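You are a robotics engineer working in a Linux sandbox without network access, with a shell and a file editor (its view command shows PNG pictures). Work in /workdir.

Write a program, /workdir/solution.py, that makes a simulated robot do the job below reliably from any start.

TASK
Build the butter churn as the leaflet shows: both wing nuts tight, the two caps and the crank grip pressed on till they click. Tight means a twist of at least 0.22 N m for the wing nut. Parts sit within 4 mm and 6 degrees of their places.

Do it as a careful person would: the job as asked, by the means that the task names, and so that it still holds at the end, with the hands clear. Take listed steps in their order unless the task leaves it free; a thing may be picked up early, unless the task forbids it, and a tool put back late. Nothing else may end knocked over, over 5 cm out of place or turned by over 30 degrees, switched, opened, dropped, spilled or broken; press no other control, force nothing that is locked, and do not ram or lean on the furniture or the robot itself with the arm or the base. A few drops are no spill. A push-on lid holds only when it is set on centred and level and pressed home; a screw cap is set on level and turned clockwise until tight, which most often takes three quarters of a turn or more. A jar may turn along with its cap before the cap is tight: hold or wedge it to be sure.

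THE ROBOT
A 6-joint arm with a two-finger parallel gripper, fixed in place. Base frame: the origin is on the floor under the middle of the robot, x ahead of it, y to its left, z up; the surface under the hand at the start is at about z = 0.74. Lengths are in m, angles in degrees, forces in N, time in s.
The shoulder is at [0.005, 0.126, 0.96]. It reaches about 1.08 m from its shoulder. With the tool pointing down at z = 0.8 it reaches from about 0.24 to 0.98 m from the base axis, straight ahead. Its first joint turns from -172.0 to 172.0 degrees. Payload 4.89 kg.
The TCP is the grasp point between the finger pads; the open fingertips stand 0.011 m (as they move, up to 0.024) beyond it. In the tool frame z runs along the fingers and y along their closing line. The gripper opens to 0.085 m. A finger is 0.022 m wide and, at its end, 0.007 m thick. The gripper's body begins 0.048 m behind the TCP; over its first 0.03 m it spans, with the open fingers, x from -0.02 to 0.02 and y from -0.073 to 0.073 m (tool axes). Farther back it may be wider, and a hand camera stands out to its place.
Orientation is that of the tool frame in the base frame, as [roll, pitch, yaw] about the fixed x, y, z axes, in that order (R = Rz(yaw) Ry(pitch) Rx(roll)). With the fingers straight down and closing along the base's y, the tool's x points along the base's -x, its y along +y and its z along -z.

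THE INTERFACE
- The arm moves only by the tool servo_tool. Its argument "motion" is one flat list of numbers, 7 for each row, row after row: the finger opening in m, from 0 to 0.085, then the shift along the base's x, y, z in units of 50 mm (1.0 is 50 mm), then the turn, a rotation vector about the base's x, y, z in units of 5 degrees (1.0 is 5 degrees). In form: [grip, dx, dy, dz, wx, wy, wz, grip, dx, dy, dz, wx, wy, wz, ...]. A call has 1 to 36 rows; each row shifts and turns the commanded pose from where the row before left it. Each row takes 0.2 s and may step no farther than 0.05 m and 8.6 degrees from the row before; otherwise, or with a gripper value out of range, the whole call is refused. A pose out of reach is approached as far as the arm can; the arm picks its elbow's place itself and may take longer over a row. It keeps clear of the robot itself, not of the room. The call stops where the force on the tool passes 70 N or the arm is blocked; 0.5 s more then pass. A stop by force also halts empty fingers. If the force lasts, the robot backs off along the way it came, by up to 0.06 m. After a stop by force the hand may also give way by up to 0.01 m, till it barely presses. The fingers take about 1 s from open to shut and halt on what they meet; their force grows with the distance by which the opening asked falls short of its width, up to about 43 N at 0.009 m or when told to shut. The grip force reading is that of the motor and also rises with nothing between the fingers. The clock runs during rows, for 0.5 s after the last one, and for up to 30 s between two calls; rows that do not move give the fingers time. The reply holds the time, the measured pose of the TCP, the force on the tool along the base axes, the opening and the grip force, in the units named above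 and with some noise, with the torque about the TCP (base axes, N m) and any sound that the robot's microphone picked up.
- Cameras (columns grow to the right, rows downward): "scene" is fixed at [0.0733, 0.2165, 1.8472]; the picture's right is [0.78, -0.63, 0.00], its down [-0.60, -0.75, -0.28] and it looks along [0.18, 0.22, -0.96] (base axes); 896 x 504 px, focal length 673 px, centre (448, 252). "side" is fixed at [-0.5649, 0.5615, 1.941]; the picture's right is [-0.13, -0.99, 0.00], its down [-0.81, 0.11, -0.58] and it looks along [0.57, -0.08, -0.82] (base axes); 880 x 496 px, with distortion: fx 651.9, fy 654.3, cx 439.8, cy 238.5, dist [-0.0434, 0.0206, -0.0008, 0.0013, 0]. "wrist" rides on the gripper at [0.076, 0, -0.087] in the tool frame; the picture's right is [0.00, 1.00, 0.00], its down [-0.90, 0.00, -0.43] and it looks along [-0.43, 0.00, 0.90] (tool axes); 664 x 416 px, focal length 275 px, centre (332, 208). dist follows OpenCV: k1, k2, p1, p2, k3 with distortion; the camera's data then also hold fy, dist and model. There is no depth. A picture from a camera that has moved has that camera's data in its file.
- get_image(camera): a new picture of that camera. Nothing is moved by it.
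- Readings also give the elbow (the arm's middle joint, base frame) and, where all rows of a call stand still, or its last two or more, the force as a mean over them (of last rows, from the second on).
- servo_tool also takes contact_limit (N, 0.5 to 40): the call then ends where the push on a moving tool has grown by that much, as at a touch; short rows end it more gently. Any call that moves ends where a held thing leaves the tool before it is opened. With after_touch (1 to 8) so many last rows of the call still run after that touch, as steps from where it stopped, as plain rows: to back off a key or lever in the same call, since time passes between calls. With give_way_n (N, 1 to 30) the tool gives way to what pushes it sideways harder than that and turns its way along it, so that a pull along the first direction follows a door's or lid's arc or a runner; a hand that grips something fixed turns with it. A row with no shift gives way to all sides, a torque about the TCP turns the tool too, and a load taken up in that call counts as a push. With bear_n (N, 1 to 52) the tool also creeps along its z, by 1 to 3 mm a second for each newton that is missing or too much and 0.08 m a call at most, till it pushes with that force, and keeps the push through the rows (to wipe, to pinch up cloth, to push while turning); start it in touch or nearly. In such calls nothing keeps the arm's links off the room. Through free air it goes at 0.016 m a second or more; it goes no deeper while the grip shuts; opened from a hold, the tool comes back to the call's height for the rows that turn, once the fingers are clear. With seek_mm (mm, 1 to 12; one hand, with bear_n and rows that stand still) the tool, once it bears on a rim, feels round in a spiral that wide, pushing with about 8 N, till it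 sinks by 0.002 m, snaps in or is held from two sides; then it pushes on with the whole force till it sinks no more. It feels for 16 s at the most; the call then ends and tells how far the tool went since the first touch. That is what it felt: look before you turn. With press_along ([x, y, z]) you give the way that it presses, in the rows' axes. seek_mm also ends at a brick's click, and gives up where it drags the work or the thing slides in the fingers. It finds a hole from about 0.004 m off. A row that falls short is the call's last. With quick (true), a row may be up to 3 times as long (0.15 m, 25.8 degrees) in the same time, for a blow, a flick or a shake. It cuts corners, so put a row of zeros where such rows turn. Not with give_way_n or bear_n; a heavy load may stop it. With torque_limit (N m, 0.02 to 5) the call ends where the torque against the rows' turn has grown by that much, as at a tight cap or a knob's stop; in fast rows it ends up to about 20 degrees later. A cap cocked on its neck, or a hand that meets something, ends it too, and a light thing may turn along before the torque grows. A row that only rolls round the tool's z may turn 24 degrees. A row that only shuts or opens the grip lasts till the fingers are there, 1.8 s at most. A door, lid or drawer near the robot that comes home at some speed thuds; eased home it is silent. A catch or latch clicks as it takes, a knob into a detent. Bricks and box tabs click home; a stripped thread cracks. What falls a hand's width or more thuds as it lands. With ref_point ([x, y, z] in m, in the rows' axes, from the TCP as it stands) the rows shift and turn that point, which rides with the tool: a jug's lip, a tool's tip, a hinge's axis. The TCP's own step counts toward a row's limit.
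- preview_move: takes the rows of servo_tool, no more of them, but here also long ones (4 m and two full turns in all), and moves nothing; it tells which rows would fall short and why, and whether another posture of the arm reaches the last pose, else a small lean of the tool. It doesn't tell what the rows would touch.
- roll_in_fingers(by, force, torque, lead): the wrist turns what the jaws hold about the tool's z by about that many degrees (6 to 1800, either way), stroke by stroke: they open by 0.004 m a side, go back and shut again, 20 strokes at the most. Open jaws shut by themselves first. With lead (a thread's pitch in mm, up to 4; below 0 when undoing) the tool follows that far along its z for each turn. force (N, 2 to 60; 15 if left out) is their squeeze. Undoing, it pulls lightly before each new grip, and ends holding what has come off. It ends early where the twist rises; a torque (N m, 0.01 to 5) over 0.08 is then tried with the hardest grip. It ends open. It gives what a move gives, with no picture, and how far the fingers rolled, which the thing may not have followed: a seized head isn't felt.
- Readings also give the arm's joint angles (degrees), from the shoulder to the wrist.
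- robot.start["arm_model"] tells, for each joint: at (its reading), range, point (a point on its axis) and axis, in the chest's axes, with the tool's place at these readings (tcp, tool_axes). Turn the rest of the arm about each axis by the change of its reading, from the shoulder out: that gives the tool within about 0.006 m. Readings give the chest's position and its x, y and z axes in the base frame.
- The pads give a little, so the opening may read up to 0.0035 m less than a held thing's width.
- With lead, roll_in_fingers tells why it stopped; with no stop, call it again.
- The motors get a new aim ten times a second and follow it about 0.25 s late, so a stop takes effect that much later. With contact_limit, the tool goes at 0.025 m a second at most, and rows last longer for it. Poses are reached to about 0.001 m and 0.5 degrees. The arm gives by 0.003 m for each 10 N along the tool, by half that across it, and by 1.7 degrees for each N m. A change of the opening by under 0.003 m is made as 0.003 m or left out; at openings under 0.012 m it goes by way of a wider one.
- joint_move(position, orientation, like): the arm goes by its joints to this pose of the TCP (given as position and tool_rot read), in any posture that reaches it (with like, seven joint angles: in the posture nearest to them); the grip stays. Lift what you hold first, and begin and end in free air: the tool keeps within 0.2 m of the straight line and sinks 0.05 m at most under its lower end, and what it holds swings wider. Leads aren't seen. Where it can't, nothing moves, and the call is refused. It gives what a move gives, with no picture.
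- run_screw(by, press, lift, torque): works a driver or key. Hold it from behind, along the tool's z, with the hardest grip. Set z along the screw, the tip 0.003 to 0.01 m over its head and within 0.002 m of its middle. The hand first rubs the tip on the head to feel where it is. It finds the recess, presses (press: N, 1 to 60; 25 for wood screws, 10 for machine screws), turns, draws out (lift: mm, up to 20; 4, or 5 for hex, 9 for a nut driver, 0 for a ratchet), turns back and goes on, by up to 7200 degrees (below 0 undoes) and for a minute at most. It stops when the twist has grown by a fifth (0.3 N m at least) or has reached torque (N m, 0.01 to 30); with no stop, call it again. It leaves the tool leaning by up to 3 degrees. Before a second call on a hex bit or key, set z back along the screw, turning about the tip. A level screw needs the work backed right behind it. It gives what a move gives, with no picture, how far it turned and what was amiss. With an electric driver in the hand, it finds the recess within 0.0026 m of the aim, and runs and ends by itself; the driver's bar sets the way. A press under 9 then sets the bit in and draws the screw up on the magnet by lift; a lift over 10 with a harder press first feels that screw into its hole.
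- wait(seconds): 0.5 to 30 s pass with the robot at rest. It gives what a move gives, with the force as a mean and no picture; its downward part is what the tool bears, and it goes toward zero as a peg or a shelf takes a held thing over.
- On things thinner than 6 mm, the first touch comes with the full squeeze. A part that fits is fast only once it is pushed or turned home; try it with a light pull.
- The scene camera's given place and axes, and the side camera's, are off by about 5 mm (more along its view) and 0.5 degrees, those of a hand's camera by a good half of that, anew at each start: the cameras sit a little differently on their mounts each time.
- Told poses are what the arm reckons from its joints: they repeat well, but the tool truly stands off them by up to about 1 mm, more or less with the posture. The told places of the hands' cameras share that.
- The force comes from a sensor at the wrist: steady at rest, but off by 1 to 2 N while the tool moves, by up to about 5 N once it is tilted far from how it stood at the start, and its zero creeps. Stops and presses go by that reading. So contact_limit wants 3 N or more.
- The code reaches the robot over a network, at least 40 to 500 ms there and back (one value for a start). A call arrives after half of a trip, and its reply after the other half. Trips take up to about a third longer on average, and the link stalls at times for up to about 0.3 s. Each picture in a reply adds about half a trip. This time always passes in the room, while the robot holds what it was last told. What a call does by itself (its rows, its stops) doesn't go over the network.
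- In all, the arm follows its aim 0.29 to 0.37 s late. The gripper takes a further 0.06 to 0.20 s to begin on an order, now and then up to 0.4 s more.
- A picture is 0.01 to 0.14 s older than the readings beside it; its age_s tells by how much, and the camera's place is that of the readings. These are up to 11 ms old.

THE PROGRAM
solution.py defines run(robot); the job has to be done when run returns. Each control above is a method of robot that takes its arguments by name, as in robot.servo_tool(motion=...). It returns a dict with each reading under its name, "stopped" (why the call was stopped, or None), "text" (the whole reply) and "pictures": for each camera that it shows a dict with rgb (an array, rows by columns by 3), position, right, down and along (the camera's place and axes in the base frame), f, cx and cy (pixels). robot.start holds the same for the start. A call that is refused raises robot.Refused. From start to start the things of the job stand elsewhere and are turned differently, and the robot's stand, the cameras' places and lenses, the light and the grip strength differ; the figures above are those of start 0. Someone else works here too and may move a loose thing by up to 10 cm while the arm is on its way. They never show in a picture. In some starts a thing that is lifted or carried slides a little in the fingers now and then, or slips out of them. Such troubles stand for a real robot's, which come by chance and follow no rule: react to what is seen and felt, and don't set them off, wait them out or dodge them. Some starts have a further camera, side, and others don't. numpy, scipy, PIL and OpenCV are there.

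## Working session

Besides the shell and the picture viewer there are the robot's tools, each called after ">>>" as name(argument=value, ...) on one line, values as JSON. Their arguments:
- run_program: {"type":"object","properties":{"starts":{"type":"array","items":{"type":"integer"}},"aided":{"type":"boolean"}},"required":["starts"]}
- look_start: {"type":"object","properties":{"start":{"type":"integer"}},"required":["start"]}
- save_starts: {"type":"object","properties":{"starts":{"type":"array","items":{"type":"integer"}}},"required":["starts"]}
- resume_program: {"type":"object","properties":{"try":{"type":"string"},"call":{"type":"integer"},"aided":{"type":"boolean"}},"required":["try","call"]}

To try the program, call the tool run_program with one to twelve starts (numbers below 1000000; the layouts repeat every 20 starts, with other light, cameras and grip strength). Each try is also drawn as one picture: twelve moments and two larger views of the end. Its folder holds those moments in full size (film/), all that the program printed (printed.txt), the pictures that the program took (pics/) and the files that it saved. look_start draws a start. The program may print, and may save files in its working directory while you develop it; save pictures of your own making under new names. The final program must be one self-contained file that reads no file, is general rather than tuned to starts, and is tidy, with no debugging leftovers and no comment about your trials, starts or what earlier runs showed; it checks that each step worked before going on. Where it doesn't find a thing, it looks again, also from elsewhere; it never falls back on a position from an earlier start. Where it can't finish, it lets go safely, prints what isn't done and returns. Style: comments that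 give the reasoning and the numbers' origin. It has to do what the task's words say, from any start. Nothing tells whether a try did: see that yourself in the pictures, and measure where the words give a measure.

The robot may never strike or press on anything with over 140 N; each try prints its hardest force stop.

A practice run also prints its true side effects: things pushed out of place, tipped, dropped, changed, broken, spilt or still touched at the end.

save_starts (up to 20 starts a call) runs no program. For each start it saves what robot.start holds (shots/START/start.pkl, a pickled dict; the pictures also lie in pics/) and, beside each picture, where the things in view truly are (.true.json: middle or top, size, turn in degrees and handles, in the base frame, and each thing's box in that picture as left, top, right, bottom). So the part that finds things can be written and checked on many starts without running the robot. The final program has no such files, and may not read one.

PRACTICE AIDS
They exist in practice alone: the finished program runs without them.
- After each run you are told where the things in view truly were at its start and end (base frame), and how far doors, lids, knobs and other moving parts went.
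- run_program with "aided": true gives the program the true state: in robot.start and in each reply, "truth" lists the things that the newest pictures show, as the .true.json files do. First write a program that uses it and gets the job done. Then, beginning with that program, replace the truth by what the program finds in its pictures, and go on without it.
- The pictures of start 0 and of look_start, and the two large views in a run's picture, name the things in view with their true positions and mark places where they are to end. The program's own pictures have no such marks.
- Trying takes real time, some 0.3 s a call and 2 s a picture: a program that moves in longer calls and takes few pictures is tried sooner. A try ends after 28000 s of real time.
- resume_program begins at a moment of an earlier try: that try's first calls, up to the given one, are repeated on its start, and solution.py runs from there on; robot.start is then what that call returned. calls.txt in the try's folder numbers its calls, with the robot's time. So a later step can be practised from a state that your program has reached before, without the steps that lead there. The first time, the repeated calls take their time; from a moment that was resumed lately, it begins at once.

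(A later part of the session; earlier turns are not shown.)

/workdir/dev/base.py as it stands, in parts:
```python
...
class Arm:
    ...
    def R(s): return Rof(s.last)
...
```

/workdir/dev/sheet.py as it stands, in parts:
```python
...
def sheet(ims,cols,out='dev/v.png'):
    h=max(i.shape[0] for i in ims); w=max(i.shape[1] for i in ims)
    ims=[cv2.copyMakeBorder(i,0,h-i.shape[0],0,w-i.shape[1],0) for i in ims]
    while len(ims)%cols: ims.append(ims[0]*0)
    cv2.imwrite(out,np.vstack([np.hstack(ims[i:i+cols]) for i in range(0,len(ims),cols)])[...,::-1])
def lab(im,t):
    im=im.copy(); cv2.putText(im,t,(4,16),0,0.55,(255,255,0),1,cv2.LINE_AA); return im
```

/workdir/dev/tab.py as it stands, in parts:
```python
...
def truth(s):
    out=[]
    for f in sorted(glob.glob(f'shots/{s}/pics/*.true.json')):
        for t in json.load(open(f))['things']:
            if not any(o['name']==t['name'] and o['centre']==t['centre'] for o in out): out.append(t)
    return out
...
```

```bash
cd /workdir; ls -la . dev runs; cat dev/base.py; cat dev/sheet.py dev/tab.py
```

```text
.:
total 36
drwxr-xr-x  7 agent agent 4096 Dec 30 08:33 .
drwxr-xr-x 22 root  root  4096 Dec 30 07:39 ..
drwxr-xr-x  2 agent agent 4096 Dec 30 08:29 dev
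drwxr-xr-x  2 agent agent 4096 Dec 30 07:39 pics
drwxr-xr-x  8 agent agent 4096 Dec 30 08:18 runs
drwxr-xr-x 62 agent agent 4096 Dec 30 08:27 shots
-rw-r--r--  1 agent agent 2625 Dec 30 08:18 solution.py
drwxr-xr-x  3 agent agent 4096 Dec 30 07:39 start0

dev:
total 13468
drwxr-xr-x 2 agent agent    4096 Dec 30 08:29 .
drwxr-xr-x 7 agent agent    4096 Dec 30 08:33 ..
-rw-r--r-- 1 agent agent    1516 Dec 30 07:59 base.py
-rw-r--r-- 1 agent agent     314 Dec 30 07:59 e0.py
-rw-r--r-- 1 agent agent    3984 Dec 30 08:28 hand.pkl
-rw-r--r-- 1 agent agent     868 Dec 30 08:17 m1.py
-rw-r--r-- 1 agent agent    1141 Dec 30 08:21 m2.py
-rw-r--r-- 1 agent agent     476 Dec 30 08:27 m3.py
-rw-r--r-- 1 agent agent    3661 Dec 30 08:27 m4.py
-rw-r--r-- 1 agent agent    2712 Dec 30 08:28 m5.py
-rw-r--r-- 1 agent agent    2998 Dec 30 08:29 m6.py
-rw-r--r-- 1 agent agent 3087910 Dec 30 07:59 m_scene0.png
-rw-r--r-- 1 agent agent 3106953 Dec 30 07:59 m_scene1.png
-rw-r--r-- 1 agent agent 2830909 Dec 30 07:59 m_wrist0.png
-rw-r--r-- 1 agent agent 2633580 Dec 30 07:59 m_wrist1.png
-rw-r--r-- 1 agent agent    5988 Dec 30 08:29 meas.py
-rw-r--r-- 1 agent agent     753 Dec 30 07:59 mont.py
-rw-r--r-- 1 agent agent     464 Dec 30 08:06 sheet.py
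-rw-r--r-- 1 agent agent    1530 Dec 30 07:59 tab.py
-rw-r--r-- 1 agent agent 1070010 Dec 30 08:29 v.png
-rw-r--r-- 1 agent agent  983745 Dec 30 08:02 v2.png

runs:
total 32
drwxr-xr-x 8 agent agent 4096 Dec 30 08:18 .
drwxr-xr-x 7 agent agent 4096 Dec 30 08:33 ..
drwxr-xr-x 4 agent agent 4096 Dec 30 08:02 002_start0
drwxr-xr-x 4 agent agent 4096 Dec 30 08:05 003_start0
drwxr-xr-x 4 agent agent 4096 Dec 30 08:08 004_start0
drwxr-xr-x 4 agent agent 4096 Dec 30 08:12 005_start0
drwxr-xr-x 4 agent agent 4096 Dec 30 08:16 006_start0
drwxr-xr-x 4 agent agent 4096 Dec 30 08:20 007_start0
import numpy as np, cv2, pickle, time
from scipy.spatial.transform import Rotation as Rot
CAM_P=np.array([0.076,0,-0.087])
def Rof(r): return Rot.from_euler('xyz',r['tool_rot'],degrees=True).as_matrix()
def down(yaw,pitch=0.):
    """fingers down, camera looks toward azimuth yaw; pitch>0 swings the fingers toward yaw"""
    return (Rot.from_euler('z',yaw,degrees=True)*Rot.from_euler('y',-pitch,degrees=True)).as_matrix()@np.diag([-1.,1,-1])
class Arm:
    def __init__(s,robot):
        s.r=robot; s.last=robot.start; s.grip=min(0.085,robot.start['gripper_width'])
    @property
    def p(s): return np.array(s.last['position'])
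    @property
    def R(s): return Rof(s.last)
    def call(s,name,**k):
        s.last=getattr(s.r,name)(**k); return s.last
    def go(s,p,R=None,grip=None,step=0.045,**k):
        if grip is not None: s.grip=grip
        d=np.array(p)-s.p; w=np.zeros(3) if R is None else Rot.from_matrix(R@s.R.T).as_rotvec(degrees=True)
        n=int(max(1,np.ceil(np.linalg.norm(d)/step),np.ceil(np.linalg.norm(w)/8)))
        row=[s.grip,*(d/n/0.05),*(w/n/5)]
        while n>0:
            m=min(n,36); n-=m
            s.call('servo_tool',motion=[float(x) for x in row*m],**k)
        return s.last
    def pic(s,cam='wrist'):
        return s.r.get_image(camera=cam)['pictures'][cam]
def ray(c,u,v): return np.array(c['along'])+np.array(c['right'])*(u-c['cx'])/c['f']+np.array(c['down'])*(v-c['cy'])/c['f']
def hit(c,u,v,z):
    d=ray(c,u,v); return c['position']+d*(z-c['position'][2])/d[2]
import pickle,cv2,numpy as np,sys
def sheet(ims,cols,out='dev/v.png'):
    h=max(i.shape[0] for i in ims); w=max(i.shape[1] for i in ims)
    ims=[cv2.copyMakeBorder(i,0,h-i.shape[0],0,w-i.shape[1],0) for i in ims]
    while len(ims)%cols: ims.append(ims[0]*0)
    cv2.imwrite(out,np.vstack([np.hstack(ims[i:i+cols]) for i in range(0,len(ims),cols)])[...,::-1])
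def lab(im,t):
    im=im.copy(); cv2.putText(im,t,(4,16),0,0.55,(255,255,0),1,cv2.LINE_AA); return im
import json,glob,numpy as np
def truth(s):
    out=[]
    for f in sorted(glob.glob(f'shots/{s}/pics/*.true.json')):
        for t in json.load(open(f))['things']:
            if not any(o['name']==t['name'] and o['centre']==t['centre'] for o in out): out.append(t)
    return out
if __name__=='__main__':
  names={}
  for s in range(20):
    T=truth(s)
    st=[t for t in T if t['name']=='churn stand'][0]
    for t in T: names.setdefault(t['name'],[]).append((s,t,st))
  for n,l in names.items():
    print(n,len(l),set(tuple(t['size']) for s,t,st in l),set(tuple(t['foot_top_z']) for s,t,st in l), set(t['tilt'] for s,t,st in l), set(k for s,t,st in l for k in t))
  for s in range(20):
    T=truth(s)
    g=lambda n:[t for t in T if t['name']==n]
    o=f'{s:2d} '
    for n in ['churn stand','churn pot','splash lid','crank wheel','churn bridge']:
        t=g(n)[0]; o+=f"{n[6:10]} {t['centre'][0]:.3f} {t['centre'][1]:.3f} {t['yaw']:.0f} r{np.hypot(*t['centre'][:2]):.2f}| "
    print(o)
  for ref,ns in [('churn pot',['rubber seat','square shaft','wooden dasher','splash lid']),('small gear',['wooden spacer','flanged bush','thrust washer','crank wheel','wing nut','shaft cap','churn bridge'])]:
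   for s in range(0,20,3):
    T=truth(s); r=[t for t in T if t['name']==ref][0]; a=np.radians(r['yaw']); R=np.array([[np.cos(a),np.sin(a)],[-np.sin(a),np.cos(a)]])
    print(s,[(t['name'][-5:],*np.round(R@(np.array(t['centre'][:2])-r['centre'][:2])*1000).astype(int).tolist(),t['yaw']-r['yaw']) for t in T if t['name'] in ns])
```

```bash
cd /workdir; cat dev/meas.py; cat dev/m4.py; cat solution.py | tail -60
```

```text
import sys; sys.path.insert(0,'dev')
from base import *
from sheet import *
from scipy.optimize import least_squares
from scipy.ndimage import map_coordinates
np.set_printoptions(precision=2,suppress=True,linewidth=150)
_a=np.radians(25.43)
NOM=np.array([[0,1,0],[-np.cos(_a),0,-np.sin(_a)],[-np.sin(_a),0,np.cos(_a)]]).T
def rv(w): return Rot.from_rotvec(w,degrees=True).as_matrix()
class View:
    def __init__(s,c,d,usecam=False):
        s.rgb=c['rgb']; s.im=cv2.GaussianBlur(c['rgb'].astype(np.float32),(0,0),0.7)
        s.R=np.array([c['right'],c['down'],c['along']]).T@NOM.T; s.R=Rot.from_matrix(s.R).as_matrix()
        s.p=np.array(d['position'])*1000
        if usecam: s.p=c['position']*1000-s.R@[76.33,0,-86.66]-[-1.01,.39,-.74]
        s.f=c['f']; s.c=np.array([c['cx'],c['cy']])
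    def cam(s,h):
        return s.p+s.R@(np.array([76,0,-87.])+h[:3]), s.R@rv(h[3:6])@NOM
    def proj(s,P,h):
        C,R=s.cam(h); q=(P-C)@R
        return q[:,:2]/q[:,2:]*s.f*(1+(h[6]/100 if len(h)>6 else 0))+s.c-0.5
def circ(r,z,x=0,y=0,n=None,a0=0,a1=360):
    n=n or 48; a=np.radians(np.linspace(a0,a1,n,endpoint=False))
    return np.c_[x+r*np.cos(a),y+r*np.sin(a),0*a+z],np.c_[-np.sin(a),np.cos(a),0*a]
def line(A,B,n=16,m=0.08):
    A=np.array(A,float);B=np.array(B,float);t=np.linspace(m,1-m,n)[:,None]
    return A+(B-A)*t,np.tile((B-A)/np.linalg.norm(B-A),(n,1))
def poly(V,z,n=12,m=0.1):
    return cat([line([*V[i],z],[*V[(i+1)%len(V)],z],n,m) for i in range(len(V))])
def rect(w,h,z,x=0,y=0,n=12,m=0.1): return poly(np.array([[-w,-h],[w,-h],[w,h],[-w,h]])/2+[x,y],z,n,m)
def cat(L): return np.vstack([l[0] for l in L]),np.vstack([l[1] for l in L])
def sil(r,z0,z1,C,x=0,y=0,n=10):
    d=C[:2]-[x,y]; D=np.linalg.norm(d); a=np.arctan2(d[1],d[0]); b=np.arccos(min(r/D,0.999))
    return cat([line([x+r*np.cos(a+s*b),y+r*np.sin(a+s*b),z0],[x+r*np.cos(a+s*b),y+r*np.sin(a+s*b),z1],n) for s in(1,-1)])
def near(r,z,C,x=0,y=0,n=24,half=70):
    d=C[:2]-[x,y]; a=np.degrees(np.arctan2(d[1],d[0])); return circ(r,z,x,y,n,a-half,a+half)
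def far(r,z,C,x=0,y=0,n=24,half=70):
    d=C[:2]-[x,y]; a=np.degrees(np.arctan2(d[1],d[0]))+180; return circ(r,z,x,y,n,a-half,a+half)
def search(im,uv,nn,L):
    t=np.arange(-L-1,L+1.01,0.5); tt=np.c_[-nn[:,1],nn[:,0]]; pr=0
    for k in(-1,0,1):
        q=(uv[:,None]+nn[:,None]*t[None,:,None]+k*0.7*tt[:,None]).astype(np.float32)
        pr=pr+np.stack([map_coordinates(im[...,c],[q[...,1],q[...,0]],order=1,mode='nearest') for c in range(3)],-1)/3
    g=np.linalg.norm(pr[:,2:]-pr[:,:-2],axis=2); t=t[1:-1]
    sc=g*np.exp(-.5*(t/(L*.8))**2); pk=np.zeros_like(g,bool); pk[:,1:-1]=(g[:,1:-1]>=g[:,2:])&(g[:,1:-1]>=g[:,:-2])
    i=np.clip(np.argmax(sc*pk,1),1,len(t)-2); r=np.arange(len(i)); a,b,c=g[r,i-1],g[r,i],g[r,i+1]
    return t[i]+0.25*(a-c)/np.minimum(a-2*b+c,-1e-6),b*pk[r,i]
def fit(model,views,par,free,h,freeh=(),Ls=(8,5,3,2,2),draw=None,gmin=3,quiet=False):
    par=dict(par); h=np.array(h,float); free=free.split(); freeh=list(freeh)
    def un(x):
        p=dict(par); p.update(zip(free,x)); hh=h.copy(); hh[freeh]=x[len(free):]; return p,hh
    def pts(v,p,hh):
        Rz=rv([0,0,p.get('yaw',0)])@rv([p.get('rx',0),p.get('ry',0),0]); o=np.array([p['x'],p['y'],p['z']]); C=Rz.T@(v.cam(hh)[0]-o)
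        P,T=cat(model(p,C)); return P@Rz.T+o,T@Rz.T
    x=np.r_[[par[k] for k in free],h[freeh]]
    for L in Ls:
        p,hh=un(x); obs=[]
        for v in views:
            P,T=pts(v,p,hh); uv=v.proj(P,hh); t=v.proj(P+T*.1,hh)-uv; t/=np.linalg.norm(t,axis=1)[:,None]; nn=np.c_[t[:,1],-t[:,0]]
            d,g=search(v.im,uv,nn,L); ok=(g>gmin)&(uv[:,0]>3)&(uv[:,0]<660)&(uv[:,1]>3)&(uv[:,1]<380)&((uv[:,1]<243)|(abs(uv[:,0]-332)<85))
            obs.append((uv+nn*d[:,None],nn,ok,np.sqrt(np.minimum(g,20)/20)))
        def res(x):
            p,hh=un(x); return np.concatenate([(((v.proj(pts(v,p,hh)[0],hh)-o)*nn).sum(1)*w)[ok] for v,(o,nn,ok,w) in zip(views,obs)])
        r=least_squares(res,x,loss='cauchy',f_scale=max(0.2,L/10),max_nfev=15); x=r.x
    p,hh=un(x); sd=np.sqrt(np.diag(np.linalg.pinv(r.jac.T@r.jac)))*0.25
    if not quiet: print(' '.join(f'{k}={v:.2f}({s:.2f})' for k,v,s in zip(free+[f'h{i}' for i in freeh],x,sd)),'| med',round(np.median(abs(r.fun)),3),len(r.fun))
    if draw is not None:
        for v in views[:draw[1]]:
            uv=v.proj(pts(v,p,hh)[0],hh); lo=np.clip(uv.min(0)-8,0,[640,400]).astype(int); hi=np.clip(uv.max(0)+8,lo+10,[664,416]).astype(int); s=draw[2]/max(hi-lo)
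            im=cv2.resize((255*(v.rgb[lo[1]:hi[1],lo[0]:hi[0]]/255)**.7).astype(np.uint8),None,fx=s,fy=s,interpolation=cv2.INTER_CUBIC)
            for q in (uv-lo+.5)*s-.5: cv2.circle(im,(int(q[0]*16),int(q[1]*16)),12,(0,255,255),-1,cv2.LINE_AA,4)
            draw[0].append(im)
    return p,hh
PP={}
for r in ['002','003','004','005','007']: PP.update({r[2]+k:v for k,v in pickle.load(open(f'runs/{r}_start0/pics.pkl','rb')).items()})
def V(names,usecam=False): return [View(*PP[n],usecam) for n in names.split()]
def G(pre,usecam=False): return V(' '.join(k for k in PP if any(k.startswith(x) for x in pre.split())),usecam)
H0=np.array([-0.22,0.54,-0.99,-0.09,-0.09,-0.15])
def close(vs,P,dmax=260):
    out=[]
    for v in vs:
        uv=v.proj(np.array([P],float),H0)[0]
        if np.linalg.norm(v.cam(H0)[0]-P)<dmax and 40<uv[0]<620 and 12<uv[1] and (uv[1]<235 or (abs(uv[0]-332)<60 and uv[1]<360)): out.append(v)
    return sorted(out,key=lambda v:np.linalg.norm(v.cam(H0)[0]-P))
def M(name,model,pre,par,free,D,zc=10,dmax=260,n=2,Ls=(5,4,3,2,2),pick=None,**k):
    vs=close(G(pre),np.array([par['x'],par['y'],par['z']+zc]),dmax); print(name,len(vs),end=': ')
    if pick: vs=[vs[i] for i in pick if i<len(vs)]+[v for i,v in enumerate(vs) if i not in pick]
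    return fit(model,vs,par,free,H0,Ls=Ls,draw=(D,n,300),**k)[0]
def sq(a,z,n=8): return poly(np.array([[1,0],[0,1],[-1,0],[0,-1]])*a/2**.5,z,n,.2)
def cyl(r,z0,z1,C,x=0,y=0): return cat([far(r,z1,C,x,y),near(r,z1,C,x,y),near(r,z0,C,x,y),sil(r,z0,z1,C,x,y)])
from meas import *
from scipy.sparse import lil_matrix
C0=np.array([76.33,0,-86.66]); f=275.4; c=np.array([331.5,207.5])
def pr(P,h): q=(P-C0-h[:3])@(rv(h[3:6])@NOM); return q[:,:2]/q[:,2:]*f+c
h0=np.array([-0.4,0.3,-1.3,-0.1,-0.03,-0.3])
def back(u,v,ax,val):
    d=rv(h0[3:])@NOM@np.array([(u-c[0])/f,(v-c[1])/f,1]); o=C0+h0[:3]; return o+d*(val-o[ax])/d[ax]
S=[((232,293),(203,357),0,-11,0),((213,250.3),(226,250.3),0,11,0),((230,255),(234,275),1,-42.55,0),((191,369),(205,407),0,19.5,1),((266,391.5),(290,391.5),0,25,1),((8,386),(35,356),0,13.5,1),((98,342.5),(117,337.5),0,7,1),((156,312),(171,292),0,7,1),((299,393.3),(322,399.5),0,25,1)]
E0=np.array([[back(*a,ax,v),back(*b,ax,v)] for a,b,ax,v,_ in S]); print(E0.reshape(-1,6))
sgn=np.array([1,-1,1])
def ends(x):
    E=[]
    for (A,B),(o1,o2,dz),s in zip(E0,x.reshape(-1,3),S):
        n=np.cross(A-C0,B-C0); n/=np.linalg.norm(n)
        E.append([C0+(A-C0)*(1+dz*s[4])+n*o1,C0+(B-C0)*(1+dz*s[4])+n*o2])
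    return np.array(E)
def pts(E):
    L=[line(A*m,B*m,10,0) for m in([1,1,1],sgn) for A,B in E]; return cat(L)
imgs=[cv2.GaussianBlur(pickle.load(open(f'shots/{s}/start.pkl','rb'))['pictures']['wrist']['rgb'].astype(np.float32),(0,0),.7) for s in range(60)]
imgs[0]=cv2.GaussianBlur(np.percentile(np.array([v.rgb for v in G('7')],float),70,axis=0).astype(np.float32),(0,0),.7)
# outward side: left half edges were listed in mixed directions, so take it from the picture
P,T=pts(E0); uv=pr(P,h0); t=pr(P+T*.1,h0)-uv; t/=np.linalg.norm(t,axis=1)[:,None]; nn=np.c_[t[:,1],-t[:,0]]
g=imgs[0].mean(2); val=lambda q:map_coordinates(g,[q[:,1],q[:,0]],order=1,mode='nearest'); out=np.sign((val(uv+2*nn)-val(uv-2*nn)).reshape(-1,10).mean(1)).repeat(10); print(out[::10])
def srch(im,uv,nn,L):
    t=np.arange(-L-1,L+1.01,.5); q=uv[:,None]+nn[:,None]*t[None,:,None]; p=map_coordinates(im.mean(2),[q[...,1],q[...,0]],order=1,mode='nearest')
    g=(p[:,2:]-p[:,:-2])/(p[:,2:]+p[:,:-2]+20)**(L>3); t=t[1:-1]; i=np.clip(np.argmax(g*np.exp(-.5*(t/L)**2),1),1,len(t)-2); r=np.arange(len(i)); a,b,c=g[r,i-1],g[r,i],g[r,i+1]
    return t[i]+np.clip(.25*(a-c)/np.minimum(a-2*b+c,-1e-6),-.5,.5),(p[r,i+2]-p[r,i])
def obs(im,E,h,L):
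    P,T=pts(E); uv=pr(P,h); t=pr(P+T*.1,h)-uv; t/=np.linalg.norm(t,axis=1)[:,None]; nn=np.c_[t[:,1],-t[:,0]]*out[:,None]
    d,g=srch(im,uv,nn,L); return uv+nn*d[:,None],nn,np.clip(g/12,0,1)*(uv[:,1]<412)*(abs(uv[:,0]-332)<329)
sig=np.array([2,2,2,.2,.2,.2,.3])
H=np.zeros((60,7)); x=np.zeros(3*len(S))
def one(im,E,h,Ls):
    P=pts(E)[0]
    for L in Ls:
        o,nn,w=obs(im,E,h,L); h=least_squares(lambda h:np.r_[(((pr(P,h)-o)*nn).sum(1)+h[6])*w,h/sig*.2],h,loss='cauchy',f_scale=max(.2,L/8)).x
    return h
for it in range(3):
    E=ends(x)
    for s in range(60): H[s]=one(imgs[s],E,H[s],(16,10,6,3,2) if it==0 else (6,3,2))
    O=[obs(imgs[s],E,H[s],2) for s in range(60)]; n=len(O[0][0])
    def res(z):
        P=pts(ends(z[:len(x)]))[0]; HH=z[len(x):].reshape(60,7)
        return np.r_[np.concatenate([np.r_[(((pr(P,h)-o)*nn).sum(1)+h[6])*w,h/sig*.3] for h,(o,nn,w) in zip(HH,O)]),z[:len(x)]*.01]
    sp=lil_matrix((60*(n+7)+len(x),len(x)+420)); sp[:,:len(x)]=1
    for s in range(60): sp[s*(n+7):(s+1)*(n+7),len(x)+7*s:len(x)+7*s+7]=1
    r=least_squares(res,np.r_[x,H.ravel()],jac_sparsity=sp,loss='soft_l1',f_scale=.2,x_scale='jac',max_nfev=25); x=r.x[:len(x)]; H=r.x[len(x):].reshape(60,7)
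    print(np.median(abs(r.fun)),x.reshape(-1,3).T,'\nmean',H.mean(0),'\nstd',H.std(0),'\nh0',H[0])
print(ends(x).reshape(-1,6)); print(H[:12]); pickle.dump((ends(x),H),open('dev/hand.pkl','wb'))
print([round(float(np.median(abs(r.fun[s*(n+7):s*(n+7)+n]))),2) for s in range(60)])
import numpy as np, cv2, pickle, time
from scipy.spatial.transform import Rotation as Rot
CAM_P=np.array([0.076,0,-0.087])
def Rof(r): return Rot.from_euler('xyz',r['tool_rot'],degrees=True).as_matrix()
def down(yaw,pitch=0.):
    """fingers down, camera looks toward azimuth yaw; pitch>0 swings the fingers toward yaw"""
    return (Rot.from_euler('z',yaw,degrees=True)*Rot.from_euler('y',-pitch,degrees=True)).as_matrix()@np.diag([-1.,1,-1])
class Arm:
    def __init__(s,robot):
        s.r=robot; s.last=robot.start; s.grip=min(0.085,robot.start['gripper_width'])
    @property
    def p(s): return np.array(s.last['position'])
    @property
    def R(s): return Rof(s.last)
    def call(s,name,**k):
        s.last=getattr(s.r,name)(**k); return s.last
    def go(s,p,R=None,grip=None,step=0.045,**k):
        if grip is not None: s.grip=grip
        d=np.array(p)-s.p; w=np.zeros(3) if R is None else Rot.from_matrix(R@s.R.T).as_rotvec(degrees=True)
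        n=int(max(1,np.ceil(np.linalg.norm(d)/step),np.ceil(np.linalg.norm(w)/8)))
        row=[s.grip,*(d/n/0.05),*(w/n/5)]
        while n>0:
            m=min(n,36); n-=m
            s.call('servo_tool',motion=[float(x) for x in row*m],**k)
        return s.last
    def pic(s,cam='wrist'):
        return s.r.get_image(camera=cam)['pictures'][cam]
def ray(c,u,v): return np.array(c['along'])+np.array(c['right'])*(u-c['cx'])/c['f']+np.array(c['down'])*(v-c['cy'])/c['f']
def hit(c,u,v,z):
    d=ray(c,u,v); return c['position']+d*(z-c['position'][2])/d[2]
def run(robot):
    a=Arm(robot); pics={}
    def snap(n):
        pics[n]=(a.pic(),{k:v for k,v in a.last.items() if k not in('pictures','truth')})
    def e(yaw): return np.array([np.cos(np.radians(yaw)),np.sin(np.radians(yaw)),0])
    Z=np.array([0,0,1.])
    def ring(name,T,z,yaws,pitches,hi=1.0):
        T=np.array(T); a.go([*a.p[:2],hi]); a.go([*T[:2],hi],down(yaws[0]))
        for y in yaws:
            for p in pitches:
                R=down(y,p); d=(z-T[2])
                a.go(T+Z*d-e(y)*(d*np.tan(np.radians(p*0.8))-0.02*(p!=0)),R); a.call('wait',seconds=0.5); snap(f'{name}_{y}_{p}')
    ring('B',(0.45,0.2,0.755),0.85,[-110,-45,20,85,150],[0,25,-20])
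    ring('Bw',(0.54,0.13,0.765),0.83,[-130,-40,50,140],[0,30])
    ring('Bn',(0.48,0.285,0.755),0.83,[-100,-45,45],[0,25])
    ring('Bb',(0.585,0.28,0.77),0.85,[-100,-45,45,135],[0,25])
    ring('stud',(0.343,0.369,0.91),0.94,[-90,-10,70,150],[0,30])
    ring('shaft',(0.098,0.51,0.91),0.94,[-70,14,104,190],[0,30])
    ring('A',(0.08,0.66,0.755),0.93,[-70,0,80,170],[0,20])
    a.go(a.p+Z*0.1)
    pickle.dump(pics,open('pics.pkl','wb'))
```

View /workdir/start0/pics/000_scene.png

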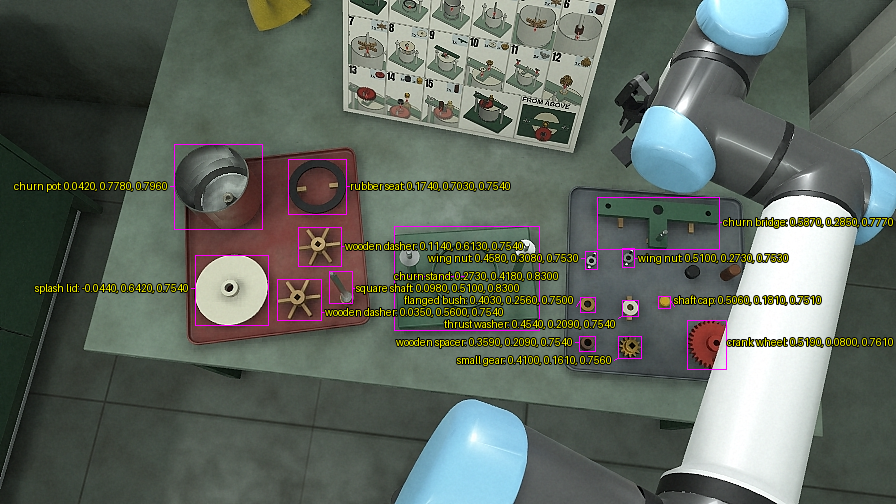

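View /workdir/start0/pics/000_wrist.png

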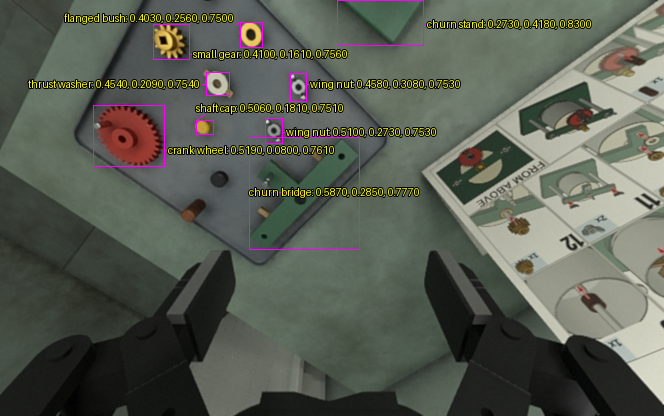

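```bash
cd /workdir; python3 -c "
import json
t=json.load(open('shots/0/pics/000_scene.true.json'))
for k in t: 
    if k!='things': print(k,t[k])
for x in t['things']: print(x)
"; ls shots/0/pics runs/007_start0 runs/002_start0/pics | head -50; python3 -c "
import pickle
for r in ['002','003','004','005','007']: print(r,list(pickle.load(open(f'/workdir/runs/{r}_start0/pics.pkl','rb'))))"
```

```text
time_s 0.0
{'name': 'churn stand', 'centre': [0.273, 0.418, 0.83], 'size': [0.23, 0.16, 0.18], 'yaw': -34.0, 'tilt': 0, 'foot_top_z': [0.74, 0.92], 'box': [394, 226, 539, 330]}
{'name': 'rubber seat', 'centre': [0.174, 0.703, 0.754], 'size': [0.101, 0.101, 0.005], 'yaw': -31.0, 'tilt': 0, 'foot_top_z': [0.752, 0.757], 'box': [288, 159, 346, 214]}
{'name': 'churn pot', 'centre': [0.042, 0.778, 0.796], 'size': [0.117, 0.117, 0.105], 'yaw': -31.0, 'tilt': 0, 'foot_top_z': [0.744, 0.849], 'box': [174, 144, 262, 229]}
{'name': 'square shaft', 'centre': [0.098, 0.51, 0.83], 'size': [0.018, 0.018, 0.173], 'yaw': -31.0, 'tilt': 0, 'foot_top_z': [0.744, 0.917], 'box': [329, 271, 352, 303]}
{'name': 'wooden dasher', 'centre': [0.035, 0.56, 0.754], 'size': [0.072, 0.065, 0.02], 'yaw': -31.0, 'tilt': 0, 'foot_top_z': [0.744, 0.764], 'box': [277, 279, 321, 320]}
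{'name': 'wooden dasher', 'centre': [0.114, 0.613, 0.754], 'size': [0.072, 0.065, 0.02], 'yaw': -31.0, 'tilt': 0, 'foot_top_z': [0.744, 0.764], 'box': [298, 227, 341, 266]}
{'name': 'wooden spacer', 'centre': [0.359, 0.209, 0.754], 'size': [0.023, 0.023, 0.02], 'yaw': -43.0, 'tilt': 0, 'foot_top_z': [0.744, 0.764], 'box': [579, 336, 595, 351]}
{'name': 'splash lid', 'centre': [-0.044, 0.642, 0.754], 'size': [0.121, 0.121, 0.021], 'yaw': -31.0, 'tilt': 0, 'foot_top_z': [0.744, 0.765], 'box': [195, 255, 268, 325]}
{'name': 'churn bridge', 'centre': [0.587, 0.285, 0.777], 'size': [0.204, 0.082, 0.05], 'yaw': -43.0, 'tilt': 0, 'foot_top_z': [0.752, 0.802], 'box': [597, 197, 719, 249]}
{'name': 'flanged bush', 'centre': [0.403, 0.256, 0.75], 'size': [0.024, 0.024, 0.012], 'yaw': -43.0, 'tilt': 0, 'foot_top_z': [0.744, 0.756], 'box': [580, 297, 595, 312]}
{'name': 'small gear', 'centre': [0.41, 0.161, 0.756], 'size': [0.034, 0.034, 0.024], 'yaw': -43.0, 'tilt': 0, 'foot_top_z': [0.744, 0.767], 'box': [618, 336, 641, 358]}
{'name': 'thrust washer', 'centre': [0.454, 0.209, 0.754], 'size': [0.027, 0.027, 0.004], 'yaw': -43.0, 'tilt': 0, 'foot_top_z': [0.752, 0.756], 'box': [622, 300, 638, 316]}
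{'name': 'crank wheel', 'centre': [0.519, 0.08, 0.761], 'size': [0.079, 0.079, 0.034], 'yaw': -43.0, 'tilt': 0, 'foot_top_z': [0.744, 0.778], 'box': [687, 320, 726, 369]}
{'name': 'wing nut', 'centre': [0.458, 0.308, 0.753], 'size': [0.034, 0.018, 0.018], 'yaw': 27.0, 'tilt': 0, 'foot_top_z': [0.744, 0.762], 'box': [585, 251, 597, 269]}
{'name': 'wing nut', 'centre': [0.51, 0.273, 0.753], 'size': [0.034, 0.018, 0.018], 'yaw': 27.0, 'tilt': 0, 'foot_top_z': [0.744, 0.762], 'box': [622, 248, 634, 267]}
{'name': 'shaft cap', 'centre': [0.506, 0.181, 0.751], 'size': [0.018, 0.018, 0.015], 'yaw': -43.0, 'tilt': 0, 'foot_top_z': [0.744, 0.759], 'box': [658, 296, 670, 308]}
runs/002_start0/pics:
000_scene.json
000_scene.png
000_side.json
000_side.png
000_wrist.json
000_wrist.png
002_wrist.json
002_wrist.png
004_wrist.json
004_wrist.png
007_wrist.json
007_wrist.png
009_wrist.json
009_wrist.png
011_wrist.json
011_wrist.png
013_wrist.json
013_wrist.png
016_wrist.json
016_wrist.png
018_wrist.json
018_wrist.png
020_wrist.json
020_wrist.png
022_wrist.json
022_wrist.png
026_wrist.json
026_wrist.png
029_wrist.json
029_wrist.png
031_wrist.json
031_wrist.png

runs/007_start0:
calls.txt
film
film.png
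pics
pics.pkl
printed.txt
solution.py

shots/0/pics:
000_scene.json
000_scene.png
000_scene.true.json
000_side.json
000_side.png
000_side.true.json
002 ['leaf', 'leaf00', 'leaf01', 'leaf02', 'leaf10', 'leaf11', 'leaf12', 'leaf20', 'leaf21', 'leaf22', 'A', 'S', 'B']
003 ['wheel_top', 'gear_top', 'spacer_top', 'bush_top', 'washer_top', 'cap_top', 'grip_top', 'nut1_top', 'nut2_top', 'bridge_top', 'wheel_obl', 'gear_obl', 'washer_obl', 'cap_obl', 'grip_obl', 'nut2_obl', 'bridge_obl', 'B_side1', 'B_side2', 'stand_top', 'stand_low', 'post1_top', 'post1_side', 'stand_side', 'shaft_side', 'shaft_side2', 'shaft_side3', 'shaft_top', 'seat_top', 'dasher_top', 'lid_top', 'lid_side', 'pot_top', 'pot_side']
004 ['shaft_top', 'shaft_side', 'shaft_side2', 'shaft_side3', 'seat_top', 'dasher_top', 'lid_top', 'lid_side', 'pot_top', 'pot_top2', 'pot_side', 'stand_side', 'bridge_top', 'bridge_side']
005 ['spin-135', 'spin-90', 'spin-45', 'spin0', 'spin45', 'spin90', 'spin135', 'tilt90_20', 'tilt90_-20', 'tilt0_-20', 'tilt0_20', 'tilt-90_20', 'tilt-90_-20', 'g0.085', 'g0.06', 'g0.045', 'g0.03', 'g0.02', 'g0.01', 'g0.0']
007 ['B_-110_0', 'B_-110_25', 'B_-110_-20', 'B_-45_0', 'B_-45_25', 'B_-45_-20', 'B_20_0', 'B_20_25', 'B_20_-20', 'B_85_0', 'B_85_25', 'B_85_-20', 'B_150_0', 'B_150_25', 'B_150_-20', 'Bw_-130_0', 'Bw_-130_30', 'Bw_-40_0', 'Bw_-40_30', 'Bw_50_0', 'Bw_50_30', 'Bw_140_0', 'Bw_140_30', 'Bn_-100_0', 'Bn_-100_25', 'Bn_-45_0', 'Bn_-45_25', 'Bn_45_0', 'Bn_45_25', 'Bb_-100_0', 'Bb_-100_25', 'Bb_-45_0', 'Bb_-45_25', 'Bb_45_0', 'Bb_45_25', 'Bb_135_0', 'Bb_135_25', 'stud_-90_0', 'stud_-90_30', 'stud_-10_0', 'stud_-10_30', 'stud_70_0', 'stud_70_30', 'stud_150_0', 'stud_150_30', 'shaft_-70_0', 'shaft_-70_30', 'shaft_14_0', 'shaft_14_30', 'shaft_104_0', 'shaft_104_30', 'shaft_190_0', 'shaft_190_30',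 'A_-70_0', 'A_-70_20', 'A_0_0', 'A_0_20', 'A_80_0', 'A_80_20', 'A_170_0', 'A_170_20']
```

```bash
cd /workdir; cat > dev/t1.py <<'E'
import sys; sys.path.insert(0,'dev')
from tab import *
from sheet import *
import pickle
D={}
for s in range(20):
    T=truth(s); st=[t for t in T if t['name']=='churn stand'][0]
    a=np.radians(st['yaw']); R=np.array([[np.cos(a),np.sin(a)],[-np.sin(a),np.cos(a)]])
    for t in T: D.setdefault(t['name'],[]).append(np.r_[R@(np.array(t['centre'][:2])-st['centre'][:2])*1000,np.hypot(*t['centre'][:2])*1000])
for n,l in D.items(): l=np.array(l); print(f'{n:15s}',l.min(0).round(),l.max(0).round())
P=np.array([[*pickle.load(open(f'shots/{s}/start.pkl','rb'))['position'],*pickle.load(open(f'shots/{s}/start.pkl','rb'))['tool_rot']] for s in range(60)]); print(P.min(0),P.max(0))
print({k:(v if k not in('pictures','arm_model','text') else '..') for k,v in pickle.load(open('shots/3/start.pkl','rb')).items()})
ims=[lab(cv2.resize(pickle.load(open(f'shots/{s}/start.pkl','rb'))['pictures']['wrist']['rgb'],None,fx=.5,fy=.5,interpolation=cv2.INTER_AREA),str(s)) for s in range(20,40)]
sheet(ims,4)
E
python3 dev/t1.py
```

```text
churn stand     [  0.   0. 499.] [  0.   0. 747.]
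rubber seat     [-267.    9.  630.] [-199.  181.  880.]
churn pot       [-413.  -36.  707.] [-348.  195.  965.]
square shaft    [-213. -180.  427.] [-147.  -22.  682.]
wooden dasher   [-291. -192.  474.] [-211.   73.  786.]
wooden spacer   [ 161. -187.  415.] [269. -48. 658.]
splash lid      [-399. -191.  563.] [-340.   20.  822.]
churn bridge    [248.  38. 653.] [429. 263. 928.]
flanged bush    [ 177. -125.  477.] [255.  17. 720.]
small gear      [ 225. -212.  435.] [337. -42. 682.]
thrust washer   [ 245. -152.  499.] [323.  21. 742.]
crank wheel     [ 355. -251.  490.] [466.  19. 756.]
wing nut        [191. -73. 552.] [302. 104. 822.]
shaft cap       [ 304. -160.  525.] [376.  50. 778.]
[ 3.920e-02 -1.197e-01  9.915e-01 -1.800e+02 -1.000e-01 -1.800e+02] [  0.6396   0.6379   1.0982 180.       0.2    180.    ]
{'stopped': None, 'text': '..', 'clock': 0.0, 'position': [0.3287, 0.5546, 1.019], 'tool_rot': [-180.0, 0.0, 180.0], 'ft_force': [0.0, 0.0, 0.0], 'ft_torque': [0.0, 0.0, 0.0], 'gripper_width': 0.0853, 'gripper_force': 0.1, 'joint angles': [51.6, 17.0, 0.0, 88.6, 105.6, 90.0, 51.6], 'elbow': [0.1319, 0.102, 1.3659], 'chest position': [0.0002, -0.0001, 0.96], 'chest axes': [[1.0, 0.0, 0.0], [0.0, 1.0, 0.0], [0.0, 0.0, 1.0]], 'pictures': '..', 'arm_model': '..'}
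```

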